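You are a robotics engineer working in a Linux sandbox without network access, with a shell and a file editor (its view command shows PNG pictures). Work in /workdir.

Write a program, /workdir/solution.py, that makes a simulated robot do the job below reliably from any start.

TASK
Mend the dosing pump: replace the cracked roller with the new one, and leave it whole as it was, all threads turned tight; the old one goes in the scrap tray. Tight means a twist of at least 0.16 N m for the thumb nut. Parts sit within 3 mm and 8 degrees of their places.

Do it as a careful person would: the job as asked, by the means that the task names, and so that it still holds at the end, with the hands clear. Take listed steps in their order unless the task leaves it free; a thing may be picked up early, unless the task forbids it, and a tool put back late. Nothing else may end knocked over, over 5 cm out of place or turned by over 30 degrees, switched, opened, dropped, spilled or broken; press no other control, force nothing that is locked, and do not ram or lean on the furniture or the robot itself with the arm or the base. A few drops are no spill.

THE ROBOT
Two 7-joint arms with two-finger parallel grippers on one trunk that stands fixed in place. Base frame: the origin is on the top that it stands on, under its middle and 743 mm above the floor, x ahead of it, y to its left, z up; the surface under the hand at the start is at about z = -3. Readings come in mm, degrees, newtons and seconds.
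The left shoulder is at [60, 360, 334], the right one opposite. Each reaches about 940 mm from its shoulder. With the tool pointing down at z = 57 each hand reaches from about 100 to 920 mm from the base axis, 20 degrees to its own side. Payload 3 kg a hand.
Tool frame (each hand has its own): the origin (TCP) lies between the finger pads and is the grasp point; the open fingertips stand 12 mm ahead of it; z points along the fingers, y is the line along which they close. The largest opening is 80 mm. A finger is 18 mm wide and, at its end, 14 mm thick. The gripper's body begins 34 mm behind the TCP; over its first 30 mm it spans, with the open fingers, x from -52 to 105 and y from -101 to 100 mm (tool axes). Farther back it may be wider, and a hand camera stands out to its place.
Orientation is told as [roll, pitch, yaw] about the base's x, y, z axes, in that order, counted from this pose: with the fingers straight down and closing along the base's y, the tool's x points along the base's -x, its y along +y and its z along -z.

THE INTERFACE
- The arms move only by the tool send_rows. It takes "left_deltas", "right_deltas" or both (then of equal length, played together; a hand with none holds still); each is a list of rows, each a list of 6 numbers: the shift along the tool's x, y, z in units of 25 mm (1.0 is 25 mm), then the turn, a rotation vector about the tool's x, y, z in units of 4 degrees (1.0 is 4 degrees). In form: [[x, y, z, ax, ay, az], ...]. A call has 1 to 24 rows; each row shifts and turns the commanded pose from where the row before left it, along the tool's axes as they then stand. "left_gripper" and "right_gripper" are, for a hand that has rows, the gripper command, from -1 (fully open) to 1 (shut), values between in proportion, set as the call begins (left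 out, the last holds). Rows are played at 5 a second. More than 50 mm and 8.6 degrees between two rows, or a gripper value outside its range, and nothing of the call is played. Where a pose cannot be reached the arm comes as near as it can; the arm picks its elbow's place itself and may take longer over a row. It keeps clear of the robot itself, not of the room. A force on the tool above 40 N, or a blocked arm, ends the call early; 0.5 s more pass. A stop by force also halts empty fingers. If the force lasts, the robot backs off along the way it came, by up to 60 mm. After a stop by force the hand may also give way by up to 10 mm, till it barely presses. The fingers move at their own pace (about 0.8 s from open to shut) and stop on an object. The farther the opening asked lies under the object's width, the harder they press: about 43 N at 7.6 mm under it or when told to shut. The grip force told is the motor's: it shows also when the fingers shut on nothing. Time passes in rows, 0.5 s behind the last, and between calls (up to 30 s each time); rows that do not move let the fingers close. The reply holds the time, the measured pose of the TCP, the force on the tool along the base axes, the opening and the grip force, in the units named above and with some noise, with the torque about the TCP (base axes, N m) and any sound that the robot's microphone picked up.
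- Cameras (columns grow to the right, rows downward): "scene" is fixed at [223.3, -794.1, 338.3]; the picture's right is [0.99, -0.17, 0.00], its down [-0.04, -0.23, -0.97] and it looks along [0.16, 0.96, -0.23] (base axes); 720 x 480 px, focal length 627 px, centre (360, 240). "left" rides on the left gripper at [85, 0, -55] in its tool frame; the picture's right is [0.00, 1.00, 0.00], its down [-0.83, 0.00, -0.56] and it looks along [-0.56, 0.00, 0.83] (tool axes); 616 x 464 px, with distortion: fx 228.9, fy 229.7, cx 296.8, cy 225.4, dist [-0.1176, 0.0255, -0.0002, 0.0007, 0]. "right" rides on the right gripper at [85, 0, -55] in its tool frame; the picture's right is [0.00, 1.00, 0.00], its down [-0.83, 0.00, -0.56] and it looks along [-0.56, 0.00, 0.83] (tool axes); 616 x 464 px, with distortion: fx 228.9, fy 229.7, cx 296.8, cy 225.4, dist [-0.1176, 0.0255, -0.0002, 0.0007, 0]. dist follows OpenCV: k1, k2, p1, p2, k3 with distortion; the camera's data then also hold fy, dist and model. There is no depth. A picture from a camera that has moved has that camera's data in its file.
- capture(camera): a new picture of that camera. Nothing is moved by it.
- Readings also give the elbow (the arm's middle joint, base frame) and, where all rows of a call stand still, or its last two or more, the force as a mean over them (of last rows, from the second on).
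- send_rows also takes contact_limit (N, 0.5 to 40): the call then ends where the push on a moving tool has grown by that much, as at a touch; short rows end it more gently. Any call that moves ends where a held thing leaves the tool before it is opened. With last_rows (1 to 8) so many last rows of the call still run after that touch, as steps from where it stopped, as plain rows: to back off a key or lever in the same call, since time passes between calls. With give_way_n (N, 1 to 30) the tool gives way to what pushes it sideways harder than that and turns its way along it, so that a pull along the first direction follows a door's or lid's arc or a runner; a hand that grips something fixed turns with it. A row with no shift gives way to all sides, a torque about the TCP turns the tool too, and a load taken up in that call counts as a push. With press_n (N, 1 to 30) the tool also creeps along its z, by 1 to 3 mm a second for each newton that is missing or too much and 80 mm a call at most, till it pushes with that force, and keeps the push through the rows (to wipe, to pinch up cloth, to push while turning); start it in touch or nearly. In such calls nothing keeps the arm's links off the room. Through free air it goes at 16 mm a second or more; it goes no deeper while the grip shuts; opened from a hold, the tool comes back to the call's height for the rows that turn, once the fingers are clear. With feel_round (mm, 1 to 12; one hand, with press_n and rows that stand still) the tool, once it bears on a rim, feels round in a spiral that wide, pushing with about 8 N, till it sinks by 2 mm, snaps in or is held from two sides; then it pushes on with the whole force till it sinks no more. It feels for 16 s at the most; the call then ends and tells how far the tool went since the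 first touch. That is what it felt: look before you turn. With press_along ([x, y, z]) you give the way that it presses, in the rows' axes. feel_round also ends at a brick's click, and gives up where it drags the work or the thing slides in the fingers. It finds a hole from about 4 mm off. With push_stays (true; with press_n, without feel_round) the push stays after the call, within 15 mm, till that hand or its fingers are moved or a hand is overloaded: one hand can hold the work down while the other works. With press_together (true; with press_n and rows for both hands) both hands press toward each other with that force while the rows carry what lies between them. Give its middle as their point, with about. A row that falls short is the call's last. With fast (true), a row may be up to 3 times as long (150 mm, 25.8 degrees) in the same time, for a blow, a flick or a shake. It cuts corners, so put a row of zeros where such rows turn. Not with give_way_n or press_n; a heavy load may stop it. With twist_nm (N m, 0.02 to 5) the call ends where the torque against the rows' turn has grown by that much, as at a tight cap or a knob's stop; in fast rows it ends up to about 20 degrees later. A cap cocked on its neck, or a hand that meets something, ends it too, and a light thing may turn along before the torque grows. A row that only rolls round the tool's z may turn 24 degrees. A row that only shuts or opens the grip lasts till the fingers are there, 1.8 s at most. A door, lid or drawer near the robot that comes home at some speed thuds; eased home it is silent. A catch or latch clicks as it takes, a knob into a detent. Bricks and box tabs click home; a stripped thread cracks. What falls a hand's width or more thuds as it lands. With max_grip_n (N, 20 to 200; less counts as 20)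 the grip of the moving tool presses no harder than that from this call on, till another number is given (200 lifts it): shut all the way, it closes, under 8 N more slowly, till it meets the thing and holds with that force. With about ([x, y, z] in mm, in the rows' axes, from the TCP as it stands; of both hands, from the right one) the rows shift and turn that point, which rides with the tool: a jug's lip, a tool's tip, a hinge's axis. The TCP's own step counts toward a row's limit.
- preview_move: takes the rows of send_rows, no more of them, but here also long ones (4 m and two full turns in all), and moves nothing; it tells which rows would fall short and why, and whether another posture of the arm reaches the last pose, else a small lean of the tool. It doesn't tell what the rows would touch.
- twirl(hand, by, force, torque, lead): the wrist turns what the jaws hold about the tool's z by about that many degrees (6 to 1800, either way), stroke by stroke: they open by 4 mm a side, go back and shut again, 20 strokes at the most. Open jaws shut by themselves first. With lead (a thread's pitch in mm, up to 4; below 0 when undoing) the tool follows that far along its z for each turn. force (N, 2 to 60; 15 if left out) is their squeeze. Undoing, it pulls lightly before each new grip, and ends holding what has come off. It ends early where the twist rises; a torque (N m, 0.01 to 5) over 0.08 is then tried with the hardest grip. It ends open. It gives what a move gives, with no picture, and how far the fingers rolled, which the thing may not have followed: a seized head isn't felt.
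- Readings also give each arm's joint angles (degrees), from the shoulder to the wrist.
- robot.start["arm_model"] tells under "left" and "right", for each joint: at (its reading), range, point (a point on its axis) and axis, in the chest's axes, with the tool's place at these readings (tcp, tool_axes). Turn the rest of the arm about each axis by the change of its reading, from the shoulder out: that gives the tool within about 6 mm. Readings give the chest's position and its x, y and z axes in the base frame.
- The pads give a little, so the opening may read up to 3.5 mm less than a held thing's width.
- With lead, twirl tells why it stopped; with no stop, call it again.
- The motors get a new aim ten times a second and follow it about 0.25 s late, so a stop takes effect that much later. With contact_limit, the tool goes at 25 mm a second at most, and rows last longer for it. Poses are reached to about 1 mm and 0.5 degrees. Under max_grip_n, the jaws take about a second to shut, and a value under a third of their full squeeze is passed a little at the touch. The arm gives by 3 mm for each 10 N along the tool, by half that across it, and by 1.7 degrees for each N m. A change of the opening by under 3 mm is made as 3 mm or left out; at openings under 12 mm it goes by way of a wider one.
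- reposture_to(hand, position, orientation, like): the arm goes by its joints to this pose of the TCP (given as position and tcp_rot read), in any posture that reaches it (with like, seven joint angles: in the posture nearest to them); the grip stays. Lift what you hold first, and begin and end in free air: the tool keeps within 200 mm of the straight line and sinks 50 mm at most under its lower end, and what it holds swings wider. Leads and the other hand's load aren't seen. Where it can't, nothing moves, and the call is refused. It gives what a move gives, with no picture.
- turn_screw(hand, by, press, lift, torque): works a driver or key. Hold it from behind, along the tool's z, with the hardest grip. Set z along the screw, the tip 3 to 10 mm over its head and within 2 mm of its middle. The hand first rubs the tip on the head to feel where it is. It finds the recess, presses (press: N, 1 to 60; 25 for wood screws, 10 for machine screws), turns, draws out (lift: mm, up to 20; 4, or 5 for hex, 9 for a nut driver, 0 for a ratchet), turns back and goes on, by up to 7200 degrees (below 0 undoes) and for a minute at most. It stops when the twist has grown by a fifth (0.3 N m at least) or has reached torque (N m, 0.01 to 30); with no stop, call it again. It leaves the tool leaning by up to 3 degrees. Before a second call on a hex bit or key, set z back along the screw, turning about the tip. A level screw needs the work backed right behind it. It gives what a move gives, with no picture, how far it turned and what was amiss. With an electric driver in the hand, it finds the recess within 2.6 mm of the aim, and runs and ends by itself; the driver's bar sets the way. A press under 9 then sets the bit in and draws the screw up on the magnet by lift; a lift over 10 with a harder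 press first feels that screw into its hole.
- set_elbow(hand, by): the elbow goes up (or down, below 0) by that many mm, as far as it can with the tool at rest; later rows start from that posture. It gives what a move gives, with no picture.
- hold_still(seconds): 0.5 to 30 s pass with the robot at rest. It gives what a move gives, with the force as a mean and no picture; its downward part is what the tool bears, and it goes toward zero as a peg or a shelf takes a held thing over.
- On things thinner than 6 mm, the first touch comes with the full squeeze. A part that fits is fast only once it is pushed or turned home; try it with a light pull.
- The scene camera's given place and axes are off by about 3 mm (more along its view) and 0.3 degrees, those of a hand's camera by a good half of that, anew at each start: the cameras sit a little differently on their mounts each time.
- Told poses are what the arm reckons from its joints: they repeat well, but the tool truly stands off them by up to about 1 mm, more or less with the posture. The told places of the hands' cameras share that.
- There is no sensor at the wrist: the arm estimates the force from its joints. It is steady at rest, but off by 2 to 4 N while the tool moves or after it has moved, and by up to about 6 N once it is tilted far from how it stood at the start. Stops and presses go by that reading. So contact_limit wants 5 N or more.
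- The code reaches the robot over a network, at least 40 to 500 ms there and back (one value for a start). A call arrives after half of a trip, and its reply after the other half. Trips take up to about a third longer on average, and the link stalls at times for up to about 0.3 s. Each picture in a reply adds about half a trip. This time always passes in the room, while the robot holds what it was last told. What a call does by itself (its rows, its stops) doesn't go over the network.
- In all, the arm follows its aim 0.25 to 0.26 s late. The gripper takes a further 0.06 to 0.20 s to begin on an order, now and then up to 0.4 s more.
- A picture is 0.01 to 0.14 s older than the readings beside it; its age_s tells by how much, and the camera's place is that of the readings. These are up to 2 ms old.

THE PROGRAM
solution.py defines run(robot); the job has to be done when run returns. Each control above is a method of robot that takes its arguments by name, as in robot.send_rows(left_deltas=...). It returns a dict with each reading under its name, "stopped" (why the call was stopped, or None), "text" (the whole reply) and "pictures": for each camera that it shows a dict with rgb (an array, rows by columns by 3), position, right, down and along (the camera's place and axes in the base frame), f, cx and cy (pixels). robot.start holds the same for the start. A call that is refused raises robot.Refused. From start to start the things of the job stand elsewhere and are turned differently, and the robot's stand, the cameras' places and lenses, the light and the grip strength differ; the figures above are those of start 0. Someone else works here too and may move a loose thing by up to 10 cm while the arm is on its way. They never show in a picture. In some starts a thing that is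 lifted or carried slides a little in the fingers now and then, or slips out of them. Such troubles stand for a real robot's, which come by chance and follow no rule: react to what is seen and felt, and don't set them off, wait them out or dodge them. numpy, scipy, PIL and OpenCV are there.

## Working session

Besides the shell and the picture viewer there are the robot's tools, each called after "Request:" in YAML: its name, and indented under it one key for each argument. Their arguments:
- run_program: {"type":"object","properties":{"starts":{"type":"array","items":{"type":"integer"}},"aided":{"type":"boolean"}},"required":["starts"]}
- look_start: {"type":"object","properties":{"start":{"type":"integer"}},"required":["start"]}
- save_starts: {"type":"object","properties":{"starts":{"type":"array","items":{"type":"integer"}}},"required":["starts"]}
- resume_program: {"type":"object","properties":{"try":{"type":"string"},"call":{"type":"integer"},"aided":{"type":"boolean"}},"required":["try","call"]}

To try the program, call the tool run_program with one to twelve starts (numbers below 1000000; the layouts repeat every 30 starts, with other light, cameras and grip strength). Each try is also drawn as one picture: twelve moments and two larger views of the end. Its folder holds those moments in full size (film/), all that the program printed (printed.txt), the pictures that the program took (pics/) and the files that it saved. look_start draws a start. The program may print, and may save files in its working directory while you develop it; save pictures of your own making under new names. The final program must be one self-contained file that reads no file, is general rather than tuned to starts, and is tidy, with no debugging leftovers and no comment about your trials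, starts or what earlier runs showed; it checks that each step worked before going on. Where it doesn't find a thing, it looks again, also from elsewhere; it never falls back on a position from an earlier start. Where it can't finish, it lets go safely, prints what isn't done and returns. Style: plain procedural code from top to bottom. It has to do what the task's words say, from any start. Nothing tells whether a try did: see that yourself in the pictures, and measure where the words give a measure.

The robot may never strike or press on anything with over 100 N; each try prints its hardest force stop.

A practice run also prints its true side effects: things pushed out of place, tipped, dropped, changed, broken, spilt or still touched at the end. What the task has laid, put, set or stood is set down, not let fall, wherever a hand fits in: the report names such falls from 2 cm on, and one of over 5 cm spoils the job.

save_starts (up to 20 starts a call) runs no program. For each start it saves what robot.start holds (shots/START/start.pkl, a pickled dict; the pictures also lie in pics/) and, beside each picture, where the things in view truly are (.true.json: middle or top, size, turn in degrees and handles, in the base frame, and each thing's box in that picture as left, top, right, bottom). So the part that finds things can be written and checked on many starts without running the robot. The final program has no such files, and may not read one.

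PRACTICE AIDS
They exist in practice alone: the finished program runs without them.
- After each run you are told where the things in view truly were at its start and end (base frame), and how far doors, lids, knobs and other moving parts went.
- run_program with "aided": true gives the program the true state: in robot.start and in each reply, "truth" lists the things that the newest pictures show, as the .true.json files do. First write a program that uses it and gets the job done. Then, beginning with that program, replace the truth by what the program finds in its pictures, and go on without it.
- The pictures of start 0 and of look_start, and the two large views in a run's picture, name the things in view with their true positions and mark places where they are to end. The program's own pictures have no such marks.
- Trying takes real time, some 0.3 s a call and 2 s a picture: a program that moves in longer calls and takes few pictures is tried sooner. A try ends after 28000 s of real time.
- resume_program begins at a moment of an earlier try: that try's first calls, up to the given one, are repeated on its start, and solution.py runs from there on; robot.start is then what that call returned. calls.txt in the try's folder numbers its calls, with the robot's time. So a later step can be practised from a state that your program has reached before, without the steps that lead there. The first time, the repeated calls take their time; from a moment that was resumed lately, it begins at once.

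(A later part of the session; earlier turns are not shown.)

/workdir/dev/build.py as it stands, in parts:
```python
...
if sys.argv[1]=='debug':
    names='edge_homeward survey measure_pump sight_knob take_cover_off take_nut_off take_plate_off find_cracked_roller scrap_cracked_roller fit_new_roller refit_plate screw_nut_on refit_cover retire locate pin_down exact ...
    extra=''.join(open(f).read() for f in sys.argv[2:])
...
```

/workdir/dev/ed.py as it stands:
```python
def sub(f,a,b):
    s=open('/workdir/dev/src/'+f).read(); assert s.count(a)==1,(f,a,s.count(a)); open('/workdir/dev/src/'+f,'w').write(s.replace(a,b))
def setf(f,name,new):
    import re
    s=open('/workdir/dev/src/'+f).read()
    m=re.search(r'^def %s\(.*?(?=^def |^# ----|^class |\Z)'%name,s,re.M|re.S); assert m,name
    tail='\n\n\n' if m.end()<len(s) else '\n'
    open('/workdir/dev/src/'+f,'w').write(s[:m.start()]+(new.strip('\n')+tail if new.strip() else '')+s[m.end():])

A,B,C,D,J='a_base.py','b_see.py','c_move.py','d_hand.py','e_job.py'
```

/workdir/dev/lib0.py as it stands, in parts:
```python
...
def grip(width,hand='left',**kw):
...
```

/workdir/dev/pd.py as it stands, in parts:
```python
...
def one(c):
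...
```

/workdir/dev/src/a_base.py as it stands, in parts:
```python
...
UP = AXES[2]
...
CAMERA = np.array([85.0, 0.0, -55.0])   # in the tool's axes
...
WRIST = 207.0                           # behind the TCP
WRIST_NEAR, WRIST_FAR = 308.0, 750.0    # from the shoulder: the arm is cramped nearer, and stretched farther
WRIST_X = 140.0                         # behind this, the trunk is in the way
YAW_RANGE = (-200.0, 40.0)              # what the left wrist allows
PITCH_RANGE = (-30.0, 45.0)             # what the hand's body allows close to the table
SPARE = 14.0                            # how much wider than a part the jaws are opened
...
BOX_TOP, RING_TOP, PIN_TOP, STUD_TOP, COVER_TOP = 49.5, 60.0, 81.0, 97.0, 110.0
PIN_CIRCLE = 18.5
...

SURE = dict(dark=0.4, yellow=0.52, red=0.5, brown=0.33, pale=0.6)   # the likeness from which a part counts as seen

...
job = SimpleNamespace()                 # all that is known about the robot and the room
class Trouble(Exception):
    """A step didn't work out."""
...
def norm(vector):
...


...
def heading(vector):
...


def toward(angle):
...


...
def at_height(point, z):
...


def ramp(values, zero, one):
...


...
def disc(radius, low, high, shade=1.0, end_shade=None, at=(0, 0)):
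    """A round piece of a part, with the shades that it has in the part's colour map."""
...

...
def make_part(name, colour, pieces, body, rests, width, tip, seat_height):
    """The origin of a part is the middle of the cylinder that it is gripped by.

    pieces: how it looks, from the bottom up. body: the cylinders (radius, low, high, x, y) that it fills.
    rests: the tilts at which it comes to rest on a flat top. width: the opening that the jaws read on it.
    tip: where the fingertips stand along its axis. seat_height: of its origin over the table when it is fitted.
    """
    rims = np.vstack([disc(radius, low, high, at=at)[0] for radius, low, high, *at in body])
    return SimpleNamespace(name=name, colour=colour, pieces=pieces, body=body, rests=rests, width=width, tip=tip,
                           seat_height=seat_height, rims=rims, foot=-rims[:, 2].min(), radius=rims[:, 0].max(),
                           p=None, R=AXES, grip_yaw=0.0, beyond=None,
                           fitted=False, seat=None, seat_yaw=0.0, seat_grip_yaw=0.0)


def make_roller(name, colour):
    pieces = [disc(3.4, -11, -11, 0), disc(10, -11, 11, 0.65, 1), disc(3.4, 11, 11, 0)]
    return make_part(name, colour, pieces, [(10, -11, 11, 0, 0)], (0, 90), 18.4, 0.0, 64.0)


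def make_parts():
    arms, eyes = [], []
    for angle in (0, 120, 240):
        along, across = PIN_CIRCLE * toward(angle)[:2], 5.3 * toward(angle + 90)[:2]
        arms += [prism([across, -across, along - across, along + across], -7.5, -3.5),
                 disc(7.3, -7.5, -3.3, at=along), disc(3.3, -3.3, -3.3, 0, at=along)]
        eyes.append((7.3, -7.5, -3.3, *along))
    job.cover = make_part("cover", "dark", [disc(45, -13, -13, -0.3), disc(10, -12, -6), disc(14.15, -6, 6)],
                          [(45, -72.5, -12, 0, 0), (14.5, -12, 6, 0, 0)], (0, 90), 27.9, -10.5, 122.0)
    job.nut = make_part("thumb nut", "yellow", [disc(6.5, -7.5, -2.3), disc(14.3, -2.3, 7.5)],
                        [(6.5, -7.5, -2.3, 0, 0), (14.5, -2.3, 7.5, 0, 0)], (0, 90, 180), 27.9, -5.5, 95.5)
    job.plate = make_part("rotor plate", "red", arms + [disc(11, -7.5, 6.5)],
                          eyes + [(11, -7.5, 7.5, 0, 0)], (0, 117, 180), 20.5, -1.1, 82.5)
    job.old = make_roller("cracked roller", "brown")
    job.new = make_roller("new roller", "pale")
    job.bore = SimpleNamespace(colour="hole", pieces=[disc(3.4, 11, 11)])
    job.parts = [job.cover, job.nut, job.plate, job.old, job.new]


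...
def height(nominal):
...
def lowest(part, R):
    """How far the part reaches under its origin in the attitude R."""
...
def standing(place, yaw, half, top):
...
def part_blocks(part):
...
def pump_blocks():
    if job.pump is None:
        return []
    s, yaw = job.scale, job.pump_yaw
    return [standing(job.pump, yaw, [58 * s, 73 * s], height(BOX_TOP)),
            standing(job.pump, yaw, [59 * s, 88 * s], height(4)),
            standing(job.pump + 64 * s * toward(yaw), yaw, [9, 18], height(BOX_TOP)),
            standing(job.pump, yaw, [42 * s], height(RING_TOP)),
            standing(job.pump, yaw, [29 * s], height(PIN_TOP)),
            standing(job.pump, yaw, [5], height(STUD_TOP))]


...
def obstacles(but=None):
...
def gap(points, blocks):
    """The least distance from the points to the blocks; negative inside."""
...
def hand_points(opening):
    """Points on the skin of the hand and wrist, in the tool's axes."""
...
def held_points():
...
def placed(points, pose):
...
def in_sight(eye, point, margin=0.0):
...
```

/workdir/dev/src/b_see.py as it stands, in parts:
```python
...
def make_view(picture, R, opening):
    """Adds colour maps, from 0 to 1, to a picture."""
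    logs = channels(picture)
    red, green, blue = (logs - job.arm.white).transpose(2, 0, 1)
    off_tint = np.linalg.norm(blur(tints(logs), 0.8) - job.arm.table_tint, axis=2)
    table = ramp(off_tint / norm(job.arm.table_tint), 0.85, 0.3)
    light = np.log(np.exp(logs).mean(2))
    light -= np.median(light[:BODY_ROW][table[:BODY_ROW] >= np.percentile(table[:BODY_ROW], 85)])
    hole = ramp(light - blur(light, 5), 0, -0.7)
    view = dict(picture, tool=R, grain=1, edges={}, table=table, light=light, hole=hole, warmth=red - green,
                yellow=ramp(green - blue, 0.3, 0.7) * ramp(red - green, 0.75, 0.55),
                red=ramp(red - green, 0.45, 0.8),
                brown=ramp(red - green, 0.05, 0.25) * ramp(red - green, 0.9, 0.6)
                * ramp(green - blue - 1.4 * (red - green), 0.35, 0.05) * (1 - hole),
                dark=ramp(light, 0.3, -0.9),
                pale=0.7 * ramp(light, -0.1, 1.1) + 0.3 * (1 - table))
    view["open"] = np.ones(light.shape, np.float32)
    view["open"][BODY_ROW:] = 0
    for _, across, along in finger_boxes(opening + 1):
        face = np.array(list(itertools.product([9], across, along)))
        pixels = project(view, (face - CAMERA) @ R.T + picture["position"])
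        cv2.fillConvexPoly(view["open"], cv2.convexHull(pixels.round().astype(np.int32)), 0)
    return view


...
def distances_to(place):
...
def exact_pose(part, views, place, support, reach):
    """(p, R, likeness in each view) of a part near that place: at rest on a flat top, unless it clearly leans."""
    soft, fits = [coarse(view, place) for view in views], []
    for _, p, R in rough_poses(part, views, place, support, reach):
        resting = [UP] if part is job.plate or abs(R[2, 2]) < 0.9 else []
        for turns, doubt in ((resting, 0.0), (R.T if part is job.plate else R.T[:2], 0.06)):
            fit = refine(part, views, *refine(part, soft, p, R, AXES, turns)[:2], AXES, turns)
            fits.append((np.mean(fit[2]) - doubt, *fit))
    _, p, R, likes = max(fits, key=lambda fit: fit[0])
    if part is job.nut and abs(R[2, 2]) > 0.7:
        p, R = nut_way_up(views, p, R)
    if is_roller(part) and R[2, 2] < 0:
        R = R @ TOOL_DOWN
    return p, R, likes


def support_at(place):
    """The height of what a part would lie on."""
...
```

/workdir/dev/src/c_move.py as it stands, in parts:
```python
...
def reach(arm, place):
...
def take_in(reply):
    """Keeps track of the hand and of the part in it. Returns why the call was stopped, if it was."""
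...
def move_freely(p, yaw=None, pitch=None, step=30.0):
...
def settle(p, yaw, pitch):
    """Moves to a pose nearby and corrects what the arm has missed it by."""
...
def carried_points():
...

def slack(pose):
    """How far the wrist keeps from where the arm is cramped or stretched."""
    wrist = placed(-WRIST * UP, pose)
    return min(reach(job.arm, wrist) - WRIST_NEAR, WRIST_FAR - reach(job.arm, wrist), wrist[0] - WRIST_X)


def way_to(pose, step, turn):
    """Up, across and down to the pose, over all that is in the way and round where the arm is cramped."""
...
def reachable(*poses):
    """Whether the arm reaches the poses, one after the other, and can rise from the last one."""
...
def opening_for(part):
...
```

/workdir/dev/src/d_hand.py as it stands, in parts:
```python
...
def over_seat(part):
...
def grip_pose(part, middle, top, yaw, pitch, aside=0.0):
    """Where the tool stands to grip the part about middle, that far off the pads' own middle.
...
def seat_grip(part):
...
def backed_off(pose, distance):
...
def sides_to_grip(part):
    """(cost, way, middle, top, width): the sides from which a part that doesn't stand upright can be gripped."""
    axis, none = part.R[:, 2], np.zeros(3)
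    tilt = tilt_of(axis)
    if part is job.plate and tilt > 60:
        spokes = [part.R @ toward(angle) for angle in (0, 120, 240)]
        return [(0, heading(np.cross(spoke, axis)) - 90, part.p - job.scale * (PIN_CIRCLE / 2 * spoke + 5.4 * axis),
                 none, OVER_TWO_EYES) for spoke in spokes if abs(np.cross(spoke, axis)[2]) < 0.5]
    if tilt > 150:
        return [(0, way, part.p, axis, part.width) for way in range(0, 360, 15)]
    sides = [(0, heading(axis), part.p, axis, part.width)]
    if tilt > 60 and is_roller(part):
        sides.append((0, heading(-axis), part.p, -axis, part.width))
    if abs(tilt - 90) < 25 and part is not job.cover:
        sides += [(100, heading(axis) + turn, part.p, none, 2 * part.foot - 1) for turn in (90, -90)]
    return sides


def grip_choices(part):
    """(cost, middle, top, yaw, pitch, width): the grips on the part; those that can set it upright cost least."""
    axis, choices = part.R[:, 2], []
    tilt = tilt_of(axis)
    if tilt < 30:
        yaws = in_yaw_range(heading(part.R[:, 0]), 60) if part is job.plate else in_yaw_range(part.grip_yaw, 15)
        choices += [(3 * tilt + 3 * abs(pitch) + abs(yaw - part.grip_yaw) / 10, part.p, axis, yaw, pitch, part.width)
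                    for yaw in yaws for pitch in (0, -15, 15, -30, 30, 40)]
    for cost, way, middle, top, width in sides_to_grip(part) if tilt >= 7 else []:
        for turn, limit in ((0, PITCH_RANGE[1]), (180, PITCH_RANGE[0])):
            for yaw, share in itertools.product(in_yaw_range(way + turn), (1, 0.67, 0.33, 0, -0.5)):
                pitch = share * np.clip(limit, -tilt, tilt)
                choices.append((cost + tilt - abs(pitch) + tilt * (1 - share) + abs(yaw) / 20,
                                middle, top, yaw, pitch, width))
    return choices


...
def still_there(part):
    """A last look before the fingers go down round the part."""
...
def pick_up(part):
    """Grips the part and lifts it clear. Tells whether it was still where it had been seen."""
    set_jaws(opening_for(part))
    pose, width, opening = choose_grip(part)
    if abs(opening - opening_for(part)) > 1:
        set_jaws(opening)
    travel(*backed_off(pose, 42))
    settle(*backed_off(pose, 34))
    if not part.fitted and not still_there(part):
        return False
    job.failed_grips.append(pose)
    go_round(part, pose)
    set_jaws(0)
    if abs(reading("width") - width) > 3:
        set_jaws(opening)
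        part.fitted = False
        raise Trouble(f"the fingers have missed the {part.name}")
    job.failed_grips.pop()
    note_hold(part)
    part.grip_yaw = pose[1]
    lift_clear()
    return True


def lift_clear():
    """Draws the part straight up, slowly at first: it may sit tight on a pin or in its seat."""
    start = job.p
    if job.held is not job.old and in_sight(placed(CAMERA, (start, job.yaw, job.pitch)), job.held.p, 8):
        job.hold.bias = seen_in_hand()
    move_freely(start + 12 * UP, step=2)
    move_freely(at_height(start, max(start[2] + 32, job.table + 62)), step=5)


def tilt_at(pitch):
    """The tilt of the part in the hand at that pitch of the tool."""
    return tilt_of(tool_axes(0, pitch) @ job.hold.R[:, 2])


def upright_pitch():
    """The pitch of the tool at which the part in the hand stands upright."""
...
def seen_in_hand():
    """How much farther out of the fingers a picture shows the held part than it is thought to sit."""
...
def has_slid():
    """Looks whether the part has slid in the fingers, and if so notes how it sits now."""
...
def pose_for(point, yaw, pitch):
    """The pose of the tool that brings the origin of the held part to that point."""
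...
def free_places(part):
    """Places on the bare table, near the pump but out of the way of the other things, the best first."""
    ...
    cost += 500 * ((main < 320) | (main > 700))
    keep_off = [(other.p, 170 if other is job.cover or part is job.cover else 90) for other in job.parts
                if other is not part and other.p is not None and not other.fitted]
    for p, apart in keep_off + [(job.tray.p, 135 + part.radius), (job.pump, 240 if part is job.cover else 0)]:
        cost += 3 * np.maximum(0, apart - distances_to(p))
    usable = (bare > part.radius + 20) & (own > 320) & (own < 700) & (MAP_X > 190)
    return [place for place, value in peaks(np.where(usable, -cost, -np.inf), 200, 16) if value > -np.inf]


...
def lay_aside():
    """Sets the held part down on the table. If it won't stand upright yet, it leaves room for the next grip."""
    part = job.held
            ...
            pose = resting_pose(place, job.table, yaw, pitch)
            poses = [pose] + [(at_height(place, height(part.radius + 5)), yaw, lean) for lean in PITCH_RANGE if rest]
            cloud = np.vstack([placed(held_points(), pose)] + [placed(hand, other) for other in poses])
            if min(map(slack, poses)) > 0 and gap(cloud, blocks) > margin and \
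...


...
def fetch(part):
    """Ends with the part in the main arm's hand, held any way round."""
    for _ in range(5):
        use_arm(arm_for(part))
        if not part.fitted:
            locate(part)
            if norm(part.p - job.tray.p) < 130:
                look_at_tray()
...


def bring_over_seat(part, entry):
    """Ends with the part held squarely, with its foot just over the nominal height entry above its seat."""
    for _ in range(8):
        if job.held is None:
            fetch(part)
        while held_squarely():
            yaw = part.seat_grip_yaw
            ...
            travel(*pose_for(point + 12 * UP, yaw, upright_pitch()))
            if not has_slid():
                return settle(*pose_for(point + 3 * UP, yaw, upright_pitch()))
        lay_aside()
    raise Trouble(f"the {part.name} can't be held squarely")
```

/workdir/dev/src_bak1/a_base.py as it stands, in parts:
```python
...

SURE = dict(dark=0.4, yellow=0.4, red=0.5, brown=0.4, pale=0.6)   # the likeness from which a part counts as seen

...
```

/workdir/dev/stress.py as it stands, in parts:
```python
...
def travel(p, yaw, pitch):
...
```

```bash
cd /workdir/dev && cat > /tmp/p1.py <<'EOF'
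exec(open('ed.py').read())
# 1
sub(B,"""            fits.append((np.mean(fit[2]) - doubt, *fit))
""","""            afloat = min(fit[0][2] - lowest(part, fit[1]) - support_at(fit[0]), 5)
            fits.append((np.mean(fit[2]) - doubt - 0.02 * max(0, abs(afloat) - 3), *fit))
""")
# 4
sub(B,"""                brown=ramp(red - green, 0.05, 0.25) * ramp(red - green, 0.9, 0.6)
                * ramp(green - blue - 1.4 * (red - green), 0.35, 0.05) * (1 - hole),
                dark=ramp(light, 0.3, -0.9),
                pale=0.7 * ramp(light, -0.1, 1.1) + 0.3 * (1 - table))
""","""                brown=ramp(red - green, 0.05, 0.25) * ramp(red - green, 1.1, 0.75)
                * ramp(3 * (red - green) - (green - blue) - 0.6 * np.maximum(light, 0), -0.9, 0.6),
                dark=ramp(light, 0.3, -0.9))
    view["pale"] = (0.7 * ramp(light, -0.1, 1.1) + 0.3 * (1 - table)) * (1 - view["red"]) * (1 - view["yellow"])
""")
sub(A,"brown=0.33","brown=0.4")
setf(A,'make_roller','''
def make_roller(name, colour, pieces):
    return make_part(name, colour, pieces, [(10, -11, 11, 0, 0)], (0, 90), 18.4, 0.0, 64.0)
''')
sub(A,'''    job.old = make_roller("cracked roller", "brown")
    job.new = make_roller("new roller", "pale")
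''','''    job.old = make_roller("cracked roller", "brown", [disc(10, -11, 11)])
    job.new = make_roller("new roller", "pale",
                          [disc(3.4, -11, -11, 0), disc(10, -11, 11, 0.65, 1), disc(3.4, 11, 11, 0)])
''')
sub(A,"grip_yaw=0.0, beyond=None,","grip_yaw=0.0, beyond=None, crowded_by=None,")
# 7
sub(A,"standing(job.pump + 64 * s * toward(yaw), yaw, [9, 18], height(BOX_TOP))","standing(job.pump + 68 * s * toward(yaw), yaw, [13, 21], height(BOX_TOP))")
# 6
setf(C,'slack','''
def slack(pose):
    """How far the wrist keeps from where the arm is cramped or stretched, or meets the other one."""
    wrist = placed(-WRIST * UP, pose)
    return min(reach(job.arm, wrist) - WRIST_NEAR, WRIST_FAR - reach(job.arm, wrist), wrist[0] - WRIST_X,
               *(reach(arm, wrist) - SHOULDER_ROOM for arm in job.arms))
''')
sub(A,"YAW_RANGE = ","SHOULDER_ROOM = 200.0                   # how far the wrist keeps from the other arm's shoulder\nYAW_RANGE = ")
# 3
sub(D,"""        spokes = [part.R @ toward(angle) for angle in (0, 120, 240)]
        return [(0, heading(np.cross(spoke, axis)) - 90, part.p - job.scale * (PIN_CIRCLE / 2 * spoke + 5.4 * axis),
""","""        spokes, chord = [part.R @ toward(angle) for angle in (0, 120, 240)], PIN_CIRCLE / 2 - 5 * (tilt > 150)
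        return [(0, heading(np.cross(spoke, axis)) - 90, part.p - job.scale * (chord * spoke + 5.4 * axis),
""")
# 2
sub(D,"""        choices += [(3 * tilt + 3 * abs(pitch) + abs(yaw - part.grip_yaw) / 10, part.p, axis, yaw, pitch, part.width)
                    for yaw in yaws for pitch in (0, -15, 15, -30, 30, 40)]
""","""        for yaw, pitch in itertools.product(yaws, (0, -15, 15, -30, 30, 40)):
            choices.append((3 * tilt + 3 * abs(pitch) + 100 * (pitch != 0) + abs(yaw - part.grip_yaw) / 10,
                            part.p, axis, yaw, pitch, part.width))
""")
setf(D,'choose_grip','''
def grips_with_room(part):
    """(cost, pose, width, opening), the best first. In a tight spot the fingers also open less or keep off a little."""
    blocks, grips = obstacles(but=part), []
    for cost, *grip, width in grip_choices(part):
        width *= job.scale
        for shallow, spare, aside in itertools.product((0, 4.5), (SPARE, SPARE / 2), (0, -4, 4)):
            pose, hand = backed_off(grip_pose(part, *grip, aside), shallow), hand_points(width + spare)
            room = gap(np.vstack([placed(hand, pose), placed(hand, backed_off(pose, 42))]), blocks)
            if room > 0 and gap(placed(hand_points(width + 4), pose), part_blocks(part)) > -1:
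                failures = sum(abs(pose[1] - bad[1]) + abs(pose[2] - bad[2]) < 25 and norm(pose[0] - bad[0]) < 20
                               for bad in job.failed_grips)
                risk = 200 * failures + 4 * max(0, -slack(pose)) + 3 * max(0, 10 - room) + 30 * max(0, 3 - room)
                grips.append((cost + risk + 8 * abs(aside) + 6 * (SPARE - spare) + 14 * shallow,
                              pose, width, width + spare))
            if abs(room) > 10:
                break
    return sorted(grips, key=lambda choice: choice[0])


def loose_parts(but):
    return [part for part in job.parts if part is not but and part.p is not None and not part.fitted]


def choose_grip(part):
    """The best grip that has room and is within reach, as (pose, width, opening)."""
    if over_seat(part):
        return seat_grip(part), part.width * job.scale, opening_for(part)
    grips = grips_with_room(part)
    for _, pose, width, opening in grips[:40]:
        if reachable(backed_off(pose, 42), pose):
            return pose, width, opening
    near = [other for other in loose_parts(part) if norm((other.p - part.p)[:2]) < 25 + 3 * other.radius]
    part.crowded_by = min(near, key=lambda other: norm(other.p - part.p), default=None)
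    part.beyond = job.arm
    raise Trouble(f"there is no room to grip the {part.name}")
''')
sub(D,"""    travel(*backed_off(pose, 42))
    settle(*backed_off(pose, 34))
    if not part.fitted and not still_there(part):
        return False
    job.failed_grips.append(pose)
""","""    job.failed_grips.append(pose)
    travel(*backed_off(pose, 42))
    settle(*backed_off(pose, 34))
    if not part.fitted and not still_there(part):
        job.failed_grips.pop()
        return False
""")
setf(D,'lift_clear','''
def lift_clear():
    """Draws the part up, slowly at first: it may sit tight in its seat, or lie close under something."""
    start, yaw, pitch, part, blocks = job.p, job.yaw, job.pitch, job.held, obstacles()
    if part is not job.old and in_sight(placed(CAMERA, (start, yaw, pitch)), part.p, 8):
        job.hold.bias = seen_in_hand()
    if support_at(part.p) == job.table and gap(placed(held_points(), (start, yaw, pitch)), blocks) < 4:
        start = max((start + 2 * UP + 8 * toward(way) for way in range(0, 360, 30)),
                    key=lambda p: gap(placed(carried_points(), (p, yaw, pitch)), blocks))
        move_freely(start, step=2)
    move_freely(start + 12 * UP, step=2)
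    move_freely(at_height(start, max(start[2] + 32, job.table + 62)), step=5)
''')
setf(D,'has_slid','')
sub(D,"""    keep_off = [(other.p, 170 if other is job.cover or part is job.cover else 90) for other in job.parts
                if other is not part and other.p is not None and not other.fitted]
    for p, apart in keep_off + [(job.tray.p, 135 + part.radius), (job.pump, 240 if part is job.cover else 0)]:
        cost += 3 * np.maximum(0, apart - distances_to(p))
""","""    if part is job.cover:
        cost += 6 * np.maximum(0, 240 - distances_to(job.pump))
    keep_off = [(other.p, 170 if other is job.cover or part is job.cover else 90) for other in loose_parts(part)]
    for p, apart in keep_off + [(job.tray.p, 135 + part.radius), (job.p, 50)]:
        cost += 3 * np.maximum(0, apart - distances_to(p))
""")
sub(D,"""            poses = [pose] + [(at_height(place, height(part.radius + 5)), yaw, lean) for lean in PITCH_RANGE if rest]
""","""            poses = [pose, (pose[0], yaw, 0)]
            poses += [(at_height(place, height(part.radius + 5)), yaw, lean) for lean in PITCH_RANGE if rest]
""")
sub(D,'''    """Sets the held part down on the table. If it won't stand upright yet, it leaves room for the next grip."""''','''    """Sets the held part down on the table, as upright as it can be, with room for the next grip."""''')
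sub(D,'''    """Ends with the part in the main arm's hand, held any way round."""
''','''    """Ends with the part in the main arm's hand, held any way round."""
    neighbour, part.crowded_by = part.crowded_by, None
    if neighbour and not neighbour.fitted:
        fetch(neighbour)
        lay_aside()
''')
sub(D,"""    for _ in range(8):
        if job.held is None:
            fetch(part)
""","""    for attempt in range(8):
        if job.held is None:
            fetch(part)
""")
sub(D,"""            if not has_slid():
                return settle(*pose_for(point + 3 * UP, yaw, upright_pitch()))
""","""            slid = seen_in_hand() - job.hold.bias
            if slid < -1.7 and attempt < 5:
                break
            if slid < 1.7:
                return settle(*pose_for(point + 3 * UP, yaw, upright_pitch()))
            job.hold.p = job.hold.p + slid * UP
            take_in(job.reply)
""")
EOF
python /tmp/p1.py && python build.py debug && cat pd.py | head -60
```

```text
# pd.py pattern [part] : replays pin_down fits offline against the truth
import sys,re
exec(open('/workdir/dev/off.py').read())
from multiprocessing import Pool
cv2.setNumThreads(1)
NM={'cover':'pump cover'}
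def cases(run):
    L=open(run+'/log.txt').read().split('\n'); out=[]; tag=0
    for i,l in enumerate(L):
        m=re.search(r'@(\d+)$',l)
        if m: tag=int(m[1])
        m=re.match(r'\s*> exact_pose (.*?) \[view.*?\] (\[.*?\]) (\S+)',l)
        if m:
            ns=[int(x[1]) for x in [re.search(r'\. pic (\d+)',k) for k in L[max(0,i-40):i]] if x][-3:]
            old=[k.strip() for k in L[i:i+40] if '< exact_pose' in k][0]
            out.append((run,m[1],np.array(eval(m[2])),float(m[3]),ns,tag,old))
    return out
def load(run,tag,ns):
    reset(); st=pickle.loads([s for s in pickle.load(open(run+'/snap.pkl','rb')) if s[0]<=tag][-1][2])
    for k in ('pump','pump_yaw','leaflet','tray','pins','taken'): setattr(job,k,st[k])
    for a,b in zip(job.parts,st['parts']): a.p,a.R,a.seat,a.seat_yaw,a.fitted=b.p,b.R,b.seat,b.seat_yaw,b.fitted
    rec=recs(run); return [rv(run,n,rec) for n in ns]
def one(c):
    run,name,pt,sup,ns,tag,old=c
    vs=load(run,tag,ns); part=[p for p in job.parts if p.name==name][0]
    t0=time.process_time(); p,R,l=exact_pose(part,vs,pt,sup,14); dt=time.process_time()-t0
    t=vs[-1]['truth'].get(NM.get(name,name))
    pts=job.scale*part.rims@R.T+p; mid=(pts.min(0)+pts.max(0))/2 if name!='rotor plate' else p
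    err=mid-t['centre']
    return run.split('/')[-1],name,ns[0],err.round(1).tolist(),round(tilt_of(R[:,2])),t['tilt'],np.round(l,2).tolist(),round(dt,1),old[-38:]
if __name__=='__main__':
    cs=[c for r in sorted(glob.glob('/workdir/runs/'+sys.argv[1])) if glob.glob(r+'/snap.pkl') for c in cases(r) if len(sys.argv)<3 or sys.argv[2] in c[1]]
    res=Pool(2).map(one,cs,1); pickle.dump(res,open('/tmp/pd.pkl','wb'))
    print(len(res),'cases; mean time',np.mean([r[7] for r in res]))
    for r in res:
        tt=min(r[5],180-r[5]) if 'roller' in r[1] else r[5]
        if norm(r[3])>(7.5 if 'plate' in r[1] else 3.5) or abs(r[4]-tt)>7 or len(sys.argv)>3: print(*r)
```

```bash
cd /workdir/dev && cat > /tmp/p2.py <<'EOF'
exec(open('ed.py').read())
sub(D,"""    near = [other for other in loose_parts(part) if norm((other.p - part.p)[:2]) < 25 + 3 * other.radius]
""","""    near = [other for other in loose_parts(part)
            if other is not job.old and norm((other.p - part.p)[:2]) < 25 + 3 * other.radius]
""")
EOF
python /tmp/p2.py && time timeout 560 python pd.py '034_start[356][26]' 2>&1 | tail -30
```

```text
40 cases; mean time 3.4025
034_start32 thumb nut 16 [-31.4, -57.0, 36.0] 90 0 [0.0, 0.12, 0.0] 2.0 8.0],R(t90.0 y141.8),[0.00,0.12,0.00]]
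034_start32 thumb nut 22 [0.0, -0.5, 1.4] 20 0 [0.85, 0.81, 0.79] 1.4 1.7],R(t0.0 y-102.4),[0.76,0.70,0.78]]
034_start32 rotor plate 28 [-11.5, -9.3, -0.4] 180 180 [0.46, 0.45, 0.42] 4.5 5],R(t180.0 y-129.1),[0.47,0.43,0.43]]
034_start32 new roller 54 [142.1, -3.2, -1.5] 0 0 [0.02, 0.11, 0.03] 1.6 2, 3.5],R(t0.0 y0.0),[0.02,0.11,0.03]]
034_start52 cracked roller 24 [-203.6, 120.8, 17.8] 90 90 [0.01, 0.04, 0.01] 1.3 , 31.2],R(t0.0 y0.0),[0.00,0.03,0.00]]
034_start52 cracked roller 30 [-158.0, 74.5, 5.0] 90 90 [0.22, 0.31, 0.23] 1.1  1.2],R(t90.0 y-1.5),[0.44,0.20,0.46]]
034_start52 rotor plate 48 [48.8, 8.0, -5.2] 0 0 [0.0, 0.0, 0.0] 3.0  -1.2],R(t0.0 y-1.7),[0.00,0.00,0.00]]
034_start52 cover 85 [68.3, 8.6, 5.0] 90 0 [0.08, 0.08, 0.06] 2.7 9.7],R(t90.0 y-50.4),[0.07,0.08,0.07]]
034_start56 cracked roller 23 [30.8, -90.3, 3.5] 90 90 [0.06, 0.03, 0.1] 1.1 1.6],R(t75.0 y-17.5),[0.23,0.34,0.40]]
034_start56 new roller 33 [41.1, 41.1, -98.9] 76 49 [0.1, 0.13, 0.12] 1.2 0.0],R(t90.0 y175.3),[0.09,0.05,0.03]]
034_start56 new roller 39 [43.0, 11.2, -101.2] 0 49 [0.89, 0.92, 0.92] 1.0 8, 3.7],R(t0.0 y0.0),[0.89,0.92,0.92]]
real	1m15.270s
user	2m20.912s
sys	0m0.923s
```

```bash
cd /workdir/dev && grep -n "exact_pose\|pin_down\|DROP\|TROUBLE" runs/034_start32/log.txt | head -24 | cut -c1-200; grep "sight_knob" runs/034_start32/log.txt | tail -1
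```

```text
127:      ## DROP thumb nut [233.8, 59.9, 136.0] lean 25
134:      !! TROUBLE the thumb nut has slipped (test)
135:    !! TROUBLE the thumb nut has slipped (test)
136:  !! TROUBLE the thumb nut has slipped (test)
141:    > pin_down thumb nut [192.0, -19.0, 2.6] 
151:      > exact_pose thumb nut [view,view,view] [192.0, -19.0, 2.6] -4.90 14 
176:      < exact_pose [[200.0, -16.1, 38.0],R(t90.0 y141.8),[0.00,0.12,0.00]] 
177:    < pin_down False EST thumb nut [192.0, -19.0, 2.6] err [-41.0, -58.0, 0.6] truetilt 0
187:    > pin_down thumb nut [233.1, 38.1, 2.1] 
198:      > exact_pose thumb nut [view,view,view] [233.1, 38.1, 2.1] -4.90 14 
223:      < exact_pose [[233.1, 38.7, 1.7],R(t0.0 y-102.4),[0.76,0.70,0.78]] 
224:    < pin_down True EST thumb nut [233.1, 38.7, 2.2] err [0.1, -0.3, 0.2] truetilt 0
259:      ## DROP rotor plate [242.6, -33.6, 115.8] lean 31
266:      !! TROUBLE the rotor plate has slipped (test)
267:    !! TROUBLE the rotor plate has slipped (test)
268:  !! TROUBLE the rotor plate has slipped (test)
273:    > pin_down rotor plate [191.9, -43.0, 2.6] 
282:      > exact_pose rotor plate [view,view,view] [191.9, -43.0, 2.6] -4.90 14 
307:      < exact_pose [[199.4, -42.3, 1.5],R(t180.0 y-129.1),[0.47,0.43,0.43]] 
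308:    < pin_down False EST rotor plate [191.9, -43.0, 2.6] err [-20.5, -6.3, 0.6] truetilt 180
318:    > pin_down rotor plate [210.6, -28.7, -0.6] 
328:      > exact_pose rotor plate [view,view,view] [210.6, -28.7, -0.6] -4.90 14 
353:      < exact_pose [[210.3, -28.7, 1.4],R(t180.0 y170.7),[0.87,0.90,0.80]] 
354:    < pin_down True EST rotor plate [210.3, -28.7, 2.2] err [-2.2, 7.9, 0.2] truetilt 180
< sight_knob None EST cover [308.5, 25.5, 110.0] err [-0.5, 0.5, -0.3] truetilt 0 scale 0.942 table -4.9 cam [-3.3, 0.8, 1.0]
```

```bash
cd /workdir/dev && python build.py debug stress.py
```

```text
(no output)
```

Request:
run_program:
  starts: [32,52,56,59,61,63,64,67]
  aided: true

```text
start 32: the program ran to its end; ended at 1809 s after 956 calls; force stops 1, the hardest at 40 N; side effects: none; picture: runs/035_start32/film.png
truly, at the start (base frame, mm): new roller middle [392.0, 70.0, 4.0], turned -98.0 degrees; rotor plate middle [304.0, 26.0, 73.0], turned -95.0 degrees; thumb nut middle [309.0, 25.0, 86.0], turned -95.0 degrees; pump cover middle [309.0, 25.0, 79.0], turned -95.0 degrees; scrap top [282.0, -253.0, -2.0], turned -98.0 degrees; leaflet middle [549.0, 52.0, 121.0], turned -84.0 degrees; scrap tray middle [282.0, -253.0, 8.0], turned -98.0 degrees
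truly, at the end (base frame, mm): new roller middle [291.0, 27.0, 55.0], turned -35.0 degrees; pump roller middle [316.0, 9.0, 55.0], turned -95.0 degrees; pump roller middle [319.0, 40.0, 55.0], turned -95.0 degrees; rotor plate middle [311.0, 29.0, 73.0], turned 145.0 degrees; thumb nut middle [309.0, 25.0, 86.0], turned 179.0 degrees; pump cover middle [28.0, 102.0, 38.0], turned -151.0 degrees; cracked roller middle [287.0, -253.0, 9.0], turned -90.0 degrees; scrap top [282.0, -253.0, -2.0], turned -98.0 degrees; leaflet middle [549.0, 52.0, 121.0], turned -84.0 degrees
Trying again: the thumb nut has slipped (test).
Trying again: the rotor plate has slipped (test).
Trying again: the new roller has slipped (test).
Trying again: the fingers have missed the rotor plate.
Trying again: the cover has slipped (test).
Trying again: the cover is nowhere to be seen.
Trying again: the cover is nowhere to be seen.
Trying again: the cover is nowhere to be seen.
Trying again: the cover is nowhere to be seen.
Trying again: the cover is nowhere to be seen.
Not done: putting the cover back.
clock 1808.6 cpu 187

start 52: the program ran to its end; ended at 1006 s after 530 calls; force stops 0; side effects: none; picture: runs/035_start52/film.png
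truly, at the start (base frame, mm): new roller middle [194.0, 64.0, 7.0], turned 141.0 degrees; pump roller middle [365.0, 121.0, 58.0], turned -89.0 degrees; pump roller middle [364.0, 152.0, 58.0], turned -89.0 degrees; rotor plate middle [351.0, 136.0, 76.0], turned -89.0 degrees; thumb nut middle [355.0, 137.0, 89.0], turned -89.0 degrees; pump cover middle [355.0, 137.0, 82.0], turned -89.0 degrees; cracked roller middle [337.0, 136.0, 58.0], turned -89.0 degrees; scrap top [358.0, -143.0, 0.0], turned -92.0 degrees; leaflet middle [622.0, 40.0, 134.0], turned -96.0 degrees; scrap tray middle [358.0, -143.0, 9.0], turned -92.0 degrees
truly, at the end (base frame, mm): new roller middle [337.0, 137.0, 58.0], turned 106.0 degrees; pump roller middle [365.0, 121.0, 58.0], turned -89.0 degrees; pump roller middle [364.0, 152.0, 58.0], turned -89.0 degrees; rotor plate middle [358.0, 141.0, 76.0], turned 151.0 degrees; thumb nut middle [355.0, 137.0, 89.0], turned 2.0 degrees; pump cover middle [355.0, 137.0, 82.0], turned 35.0 degrees; cracked roller middle [367.0, -137.0, 9.0], turned 100.0 degrees; scrap top [358.0, -143.0, 0.0], turned -92.0 degrees; leaflet middle [623.0, 50.0, 134.0], turned -96.0 degrees; scrap tray middle [358.0, -143.0, 9.0], turned -92.0 degrees
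Trying again: the cracked roller has slipped (test).
Trying again: the rotor plate has slipped (test).
Trying again: the cover has slipped (test).
The pump is mended.
clock 1006.2 cpu 57

start 56: the program ran to its end; ended at 1273 s after 500 calls; force stops 1, the hardest at 50 N; side effects: none; picture: runs/035_start56/film.png
truly, at the start (base frame, mm): new roller middle [332.0, 253.0, 4.0], turned -26.0 degrees; pump roller middle [308.0, 58.0, 56.0], turned -92.0 degrees; pump roller middle [310.0, 90.0, 56.0], turned -92.0 degrees; rotor plate middle [295.0, 75.0, 74.0], turned -92.0 degrees; thumb nut middle [300.0, 75.0, 88.0], turned -92.0 degrees; pump cover middle [300.0, 75.0, 81.0], turned -92.0 degrees; cracked roller middle [281.0, 76.0, 56.0], turned -92.0 degrees; scrap top [287.0, -205.0, -3.0], turned -95.0 degrees; leaflet middle [502.0, 71.0, 134.0], turned -86.0 degrees; scrap tray middle [287.0, -205.0, 6.0], turned -95.0 degrees
truly, at the end (base frame, mm): 
Trying again: the cracked roller has slipped (test).
Trying again: the new roller has slipped (test).
The pump is mended.
clock 1272.4 cpu 42

start 59: the program ran to its end; ended at 872 s after 428 calls; force stops 6, the hardest at 65 N; side effects: none; picture: runs/035_start59/film.png
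truly, at the start (base frame, mm): new roller middle [335.0, -75.0, 6.0], turned 172.0 degrees; pump roller middle [282.0, 81.0, 59.0], turned -86.0 degrees; rotor plate middle [266.0, 96.0, 78.0], turned -86.0 degrees; thumb nut middle [271.0, 97.0, 91.0], turned -86.0 degrees; pump cover middle [271.0, 97.0, 84.0], turned -86.0 degrees; cracked roller middle [252.0, 95.0, 59.0], turned -86.0 degrees; scrap top [293.0, -183.0, -1.0], turned -89.0 degrees; leaflet middle [549.0, 179.0, 119.0], turned -65.0 degrees; scrap tray middle [293.0, -183.0, 9.0], turned -89.0 degrees
truly, at the end (base frame, mm): new roller middle [252.0, 96.0, 59.0], turned 134.0 degrees; pump roller middle [281.0, 81.0, 59.0], turned -86.0 degrees; pump roller middle [279.0, 114.0, 59.0], turned -86.0 degrees; rotor plate middle [266.0, 96.0, 78.0], turned -86.0 degrees; thumb nut middle [302.0, 96.0, 63.0], turned 67.0 degrees; pump cover middle [299.0, 393.0, 35.0], turned 56.0 degrees; cracked roller middle [291.0, -181.0, 10.0], turned -102.0 degrees; scrap top [293.0, -183.0, -1.0], turned -89.0 degrees; leaflet middle [549.0, 179.0, 119.0], turned -65.0 degrees; scrap tray middle [293.0, -183.0, 9.0], turned -89.0 degrees
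Trying again: the cover has slipped (test).
Trying again: the thumb nut has slipped (test).
Trying again: the fingers have met something on the way to the thumb nut.
Trying again: the fingers have met something on the way to the thumb nut.
Trying again: the thumb nut has left the stud.
Trying again: the arm has met something on its way.
Trying again: the arm has met something on its way.
Not done: screwing the thumb nut tight, putting the cover back.
clock 872.0 cpu 47

start 61: the program ran to its end; ended at 900 s after 366 calls; force stops 0; side effects: none; picture: runs/035_start61/film.png
truly, at the start (base frame, mm): new roller middle [257.0, 141.0, 6.0], turned 3.0 degrees; pump roller middle [375.0, 74.0, 56.0], turned -92.0 degrees; pump roller middle [376.0, 104.0, 56.0], turned -92.0 degrees; rotor plate middle [362.0, 90.0, 74.0], turned -92.0 degrees; thumb nut middle [367.0, 89.0, 86.0], turned -92.0 degrees; pump cover middle [367.0, 89.0, 80.0], turned -92.0 degrees; cracked roller middle [349.0, 90.0, 56.0], turned -92.0 degrees; scrap top [356.0, -190.0, -1.0], turned -95.0 degrees; leaflet middle [670.0, 35.0, 119.0], turned -102.0 degrees
truly, at the end (base frame, mm): new roller middle [349.0, 90.0, 56.0], turned 3.0 degrees; pump roller middle [375.0, 74.0, 56.0], turned -92.0 degrees; pump roller middle [376.0, 105.0, 56.0], turned -92.0 degrees; rotor plate middle [363.0, 90.0, 74.0], turned -92.0 degrees; thumb nut middle [367.0, 89.0, 86.0], turned 49.0 degrees; pump cover middle [367.0, 89.0, 80.0], turned -92.0 degrees; cracked roller middle [421.0, -146.0, 4.0], turned -141.0 degrees; scrap top [356.0, -190.0, -1.0], turned -95.0 degrees; leaflet middle [670.0, 35.0, 119.0], turned -102.0 degrees; scrap tray middle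 [356.0, -190.0, 9.0], turned -95.0 degrees
Trying again: the cracked roller has slipped out of the fingers.
The pump is mended.
clock 899.9 cpu 27

start 63: the program ran to its end; ended at 1204 s after 657 calls; force stops 0; side effects: dp worn was dropped, not set down; picture: runs/035_start63/film.png
truly, at the start (base frame, mm): new roller middle [371.0, 185.0, 8.0], turned 39.0 degrees; pump roller middle [336.0, 70.0, 62.0], turned -97.0 degrees; rotor plate middle [320.0, 55.0, 81.0], turned -97.0 degrees; thumb nut middle [324.0, 55.0, 95.0], turned -97.0 degrees; pump cover middle [324.0, 55.0, 87.0], turned -97.0 degrees; cracked roller middle [305.0, 57.0, 62.0], turned -97.0 degrees; scrap top [292.0, -223.0, 1.0], turned -100.0 degrees; leaflet middle [584.0, 52.0, 141.0], turned -113.0 degrees
truly, at the end (base frame, mm): new roller middle [305.0, 57.0, 62.0], turned -109.0 degrees; pump roller middle [332.0, 37.0, 62.0], turned -97.0 degrees; pump roller middle [336.0, 70.0, 62.0], turned -97.0 degrees; rotor plate middle [328.0, 59.0, 81.0], turned 143.0 degrees; thumb nut middle [324.0, 55.0, 95.0], turned 4.0 degrees; pump cover middle [324.0, 55.0, 87.0], turned -97.0 degrees; cracked roller middle [125.0, -310.0, 7.0], turned 41.0 degrees; scrap top [293.0, -261.0, 1.0], turned -91.0 degrees; leaflet middle [584.0, 52.0, 141.0], turned -113.0 degrees; scrap tray middle [293.0, -261.0, 11.0], turned -91.0 degrees
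Trying again: the cracked roller has slipped (test).
Trying again: the new roller has slipped (test).
Trying again: the rotor plate has slipped (test).
Trying again: the thumb nut has slipped (test).
The pump is mended.
clock 1203.6 cpu 74

start 64: the program ran to its end; ended at 956 s after 580 calls; force stops 0; side effects: none; picture: runs/035_start64/film.png
truly, at the start (base frame, mm): new roller middle [398.0, 304.0, 1.0], turned 160.0 degrees; pump roller middle [348.0, 49.0, 54.0], turned -88.0 degrees; pump roller middle [347.0, 81.0, 54.0], turned -88.0 degrees; rotor plate middle [334.0, 65.0, 73.0], turned -88.0 degrees; thumb nut middle [338.0, 65.0, 86.0], turned -88.0 degrees; pump cover middle [338.0, 65.0, 79.0], turned -88.0 degrees; cracked roller middle [320.0, 64.0, 54.0], turned -88.0 degrees; leaflet middle [627.0, 100.0, 118.0], turned -107.0 degrees
truly, at the end (base frame, mm): new roller middle [398.0, 304.0, 1.0], turned 160.0 degrees; pump roller middle [348.0, 49.0, 54.0], turned -88.0 degrees; pump roller middle [347.0, 81.0, 54.0], turned -88.0 degrees; rotor plate middle [229.0, -20.0, -2.0], turned -118.0 degrees; thumb nut middle [213.0, 66.0, -2.0], turned -89.0 degrees; pump cover middle [510.0, -147.0, 30.0], turned -58.0 degrees; cracked roller middle [158.0, -334.0, 0.0], turned -66.0 degrees; scrap top [347.0, -215.0, -5.0], turned -91.0 degrees; scrap tray middle [347.0, -215.0, 5.0], turned -91.0 degrees
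Trying again: the cracked roller has slipped (test).
Trying again: there is no room to grip the cracked roller.
Trying again: there is no room to grip the cracked roller.
Trying again: there is no room to grip the cracked roller.
Trying again: there is no room to grip the cracked roller.
Trying again: there is no room to grip the cracked roller.
Not done: putting the cracked roller in the scrap tray, fitting the new roller, putting the rotor plate back, screwing the thumb nut tight, putting the cover back.
clock 956.2 cpu 32

start 67: the program ran to its end; ended at 1730 s after 1199 calls; force stops 1, the hardest at 40 N; side effects: dp roller0 on the floor; picture: runs/035_start67/film.png
truly, at the start (base frame, mm): new roller middle [236.0, 335.0, 5.0], turned -149.0 degrees; pump roller middle [292.0, 48.0, 55.0], turned -85.0 degrees; pump roller middle [290.0, 79.0, 55.0], turned -85.0 degrees; rotor plate middle [278.0, 62.0, 73.0], turned -85.0 degrees; thumb nut middle [282.0, 62.0, 86.0], turned -85.0 degrees; pump cover middle [282.0, 62.0, 79.0], turned -85.0 degrees; cracked roller middle [264.0, 61.0, 55.0], turned -85.0 degrees; scrap top [307.0, -216.0, -2.0], turned -88.0 degrees; leaflet middle [550.0, 40.0, 132.0], turned -65.0 degrees
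truly, at the end (base frame, mm): pump roller middle [292.0, 48.0, 55.0], turned -84.0 degrees; pump roller middle [290.0, 79.0, 55.0], turned -85.0 degrees; rotor plate middle [187.0, 169.0, 2.0], turned -55.0 degrees; thumb nut middle [289.0, 218.0, 1.0], turned 15.0 degrees; pump cover middle [306.0, -108.0, 32.0], turned -29.0 degrees; cracked roller middle [305.0, -222.0, 8.0], turned -120.0 degrees; scrap top [306.0, -221.0, -2.0], turned -89.0 degrees; leaflet middle [550.0, 40.0, 132.0], turned -65.0 degrees; scrap tray middle [306.0, -221.0, 8.0], turned -89.0 degrees
Trying again: the cover has slipped (test).
Trying again: the cracked roller has slipped (test).
Trying again: the fingers have met something on the way to the cracked roller.
Trying again: the fingers have met something on the way to the cracked roller.
Trying again: the fingers have met something on the way to the cracked roller.
Trying again: the new roller has slipped (test).
Trying again: the new roller is nowhere to be seen.
Trying again: the new roller is nowhere to be seen.
Trying again: the new roller is nowhere to be seen.
Trying again: the new roller is nowhere to be seen.
Trying again: the new roller is nowhere to be seen.
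Not done: fitting the new roller, putting the rotor plate back, screwing the thumb nut tight, putting the cover back.
clock 1730.0 cpu 133
```

```bash
cd /workdir/dev && python sd.py 035; grep -n "exact_pose\|pin_down\|DROP\|TROUBLE\|sightings" runs/035_start61/log.txt | head -12 | cut -c1-200;  grep -n "exact_pose\|pin_down\|DROP\|TROUBLE\|sightings" runs/035_start63/log.txt | head -16 | cut -c1-200
```

```text
035_start32 FAIL clock 1808.6 cpu 187 
   DROP thumb nut: x (167,143,2 t0/0) 
   DROP rotor plate: x (134,40,2 t180/180) 
   DROP new roller: x (191,-165,4 t90/90) (210,-44,5 t0/0) !the fingers have missed the rotor plate x FORCE40 
   DROP cover: x x x x !the cover is nowhere to be seen x !the cover is nowhere to be seen x x !the cover is nowhere to be seen x x !the cover is nowhere to be seen x !the cover is nowhere to be seen
035_start52 OK clock 1006.2 cpu 57 
   DROP cracked roller: x (564,-342,6 t90/90) (565,-342,6 t90/90) (367,-136,6 t90/90) 
   DROP rotor plate: x (265,19,3 t0/0) 
   DROP cover: x (162,-93,66 t0/0)
035_start56 OK clock 1272.4 cpu 42 
   DROP cracked roller: x (316,-99,4 t0/38) (316,-99,4 t0/38) (291,-205,4 t0/180) 
   DROP new roller: x (299,-77,4 t0/0) FORCE50
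035_start59 FAIL clock 872.0 cpu 47 
   DROP cover: x (299,393,68 t0/0) 
   DROP thumb nut: x (273,261,4 t0/0) !the fingers have met something on the way to the thumb nut (273,261,4 t0/0) !the fingers have met something on the way to the thumb nut (273,261,4 t0/0) !the thumb nut has left the stud FORCE53 FORCE53 !the arm has met something on its way FORCE53 FORCE65 !the arm has met something on its way FORCE53 FORCE49
035_start61 OK clock 899.9 cpu 27 
   SLIP cracked roller: x (421,-147,5 t90/90)
035_start63 OK clock 1203.6 cpu 74 
   DROP cracked roller: x (234,-200,8 t90/90) 
   DROP new roller: x (133,-91,8 t90/90) (329,182,9 t0/180) 
   DROP rotor plate: x (161,250,6 t0/0) (195,-70,6 t0/0) x 
   DROP thumb nut: x (186,-281,13 t90/90) (228,-77,13 t90/90) (258,-87,6 t0/0)
035_start64 FAIL clock 956.2 cpu 32 
   DROP cracked roller: x x x (158,-335,1 t90/90) (156,-336,6 t90/90) !there is no room to grip the cracked roller
035_start67 FAIL clock 1730.0 cpu 133 
   DROP cover: x (307,-107,64 t0/0) 
   DROP cracked roller: x (214,-208,4 t90/90) (217,-209,-2 t90/90) !the fingers have met something on the way to the cracked roller (214,-208,4 t90/90) (217,-209,-1 t90/90) (217,-209,-1 t90/90) !the fingers have met something on the way to the cracked roller (214,-208,4 t90/90) (217,-209,-1 t90/90) (217,-209,-1 t90/90) !the fingers have met something on the way to the cracked roller (214,-208,4 t90/90) (217,-209,-1 t90/90) FORCE40 x x x (215,-210,4 t90/90) (306,-221,4 t90/90) 
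   DROP new roller: x x x x x x x x x x !the new roller is nowhere to be seen x x x x x x !the new roller is nowhere to be seen x x x x x x !the new roller is nowhere to be seen x x x x x x !the new roller is nowhere to be seen x x x x x x !the new roller is nowhere to be seen
18:  > sightings new roller [view,view,view,view] 
19:  < sightings [[257.1, 139.4, 4.9],[321.2, 12.5, -2.7],[407.6, 10.0, -2.8],[324.5, 165.2, 1.9]] 
215:    !! TROUBLE the cracked roller has slipped out of the fingers
216:  !! TROUBLE the cracked roller has slipped out of the fingers
221:    > pin_down cracked roller [489.9, -125.9, 6.6] 
232:      > exact_pose cracked roller [view,view,view] [489.9, -125.9, 6.6] -4.40 14 
249:      < exact_pose [[478.9, -138.3, 1.5],R(t0.0 y30.6),[0.00,0.00,0.00]] 
250:    < pin_down False EST cracked roller [489.9, -125.9, 6.6] err [68.9, 20.1, 2.6] truetilt 90
258:    > sightings cracked roller [view,view,view] 
259:    < sightings [[419.8, -147.3, 1.9],[375.0, -239.4, -1.9]] 
260:    > pin_down cracked roller [419.8, -147.3, 1.9] 
268:      > exact_pose cracked roller [view,view,view] [419.8, -147.3, 1.9] -4.40 14 
18:  > sightings new roller [view,view,view,view] 
19:  < sightings [[372.1, 183.2, 8.0],[266.9, -23.0, -1.9],[286.9, 139.6, 0.5],[362.0, -34.4, -1.2]] 
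212:    ## DROP cracked roller [227.2, -276.0, 134.2] lean 12
219:    !! TROUBLE the cracked roller has slipped (test)
220:  !! TROUBLE the cracked roller has slipped (test)
225:    > pin_down cracked roller [296.3, -223.2, 9.0] 
233:      > exact_pose cracked roller [view,view,view] [296.3, -223.2, 9.0] -2.00 14 
250:      < exact_pose [[294.3, -219.7, 19.2],R(t0.0 y-159.2),[0.03,0.05,0.03]] 
251:    < pin_down False EST cracked roller [296.3, -223.2, 9.0] err [63.3, -23.2, 2.0] truetilt 90
264:    > sightings cracked roller [view,view,view] 
265:    < sightings [[232.9, -200.5, 5.5],[263.1, -167.4, 12.1]] 
266:    > pin_down cracked roller [232.9, -200.5, 5.5] 
274:      > exact_pose cracked roller [view,view,view] [232.9, -200.5, 5.5] -2.00 14 
291:      < exact_pose [[234.2, -200.2, 6.9],R(t90.0 y-31.6),[0.61,0.72,0.79]] 
292:    < pin_down True EST cracked roller [234.2, -200.2, 8.1] err [1.2, -0.2, 1.1] truetilt 90
306:      > pin_down new roller [372.1, 183.2, 8.0] 
```

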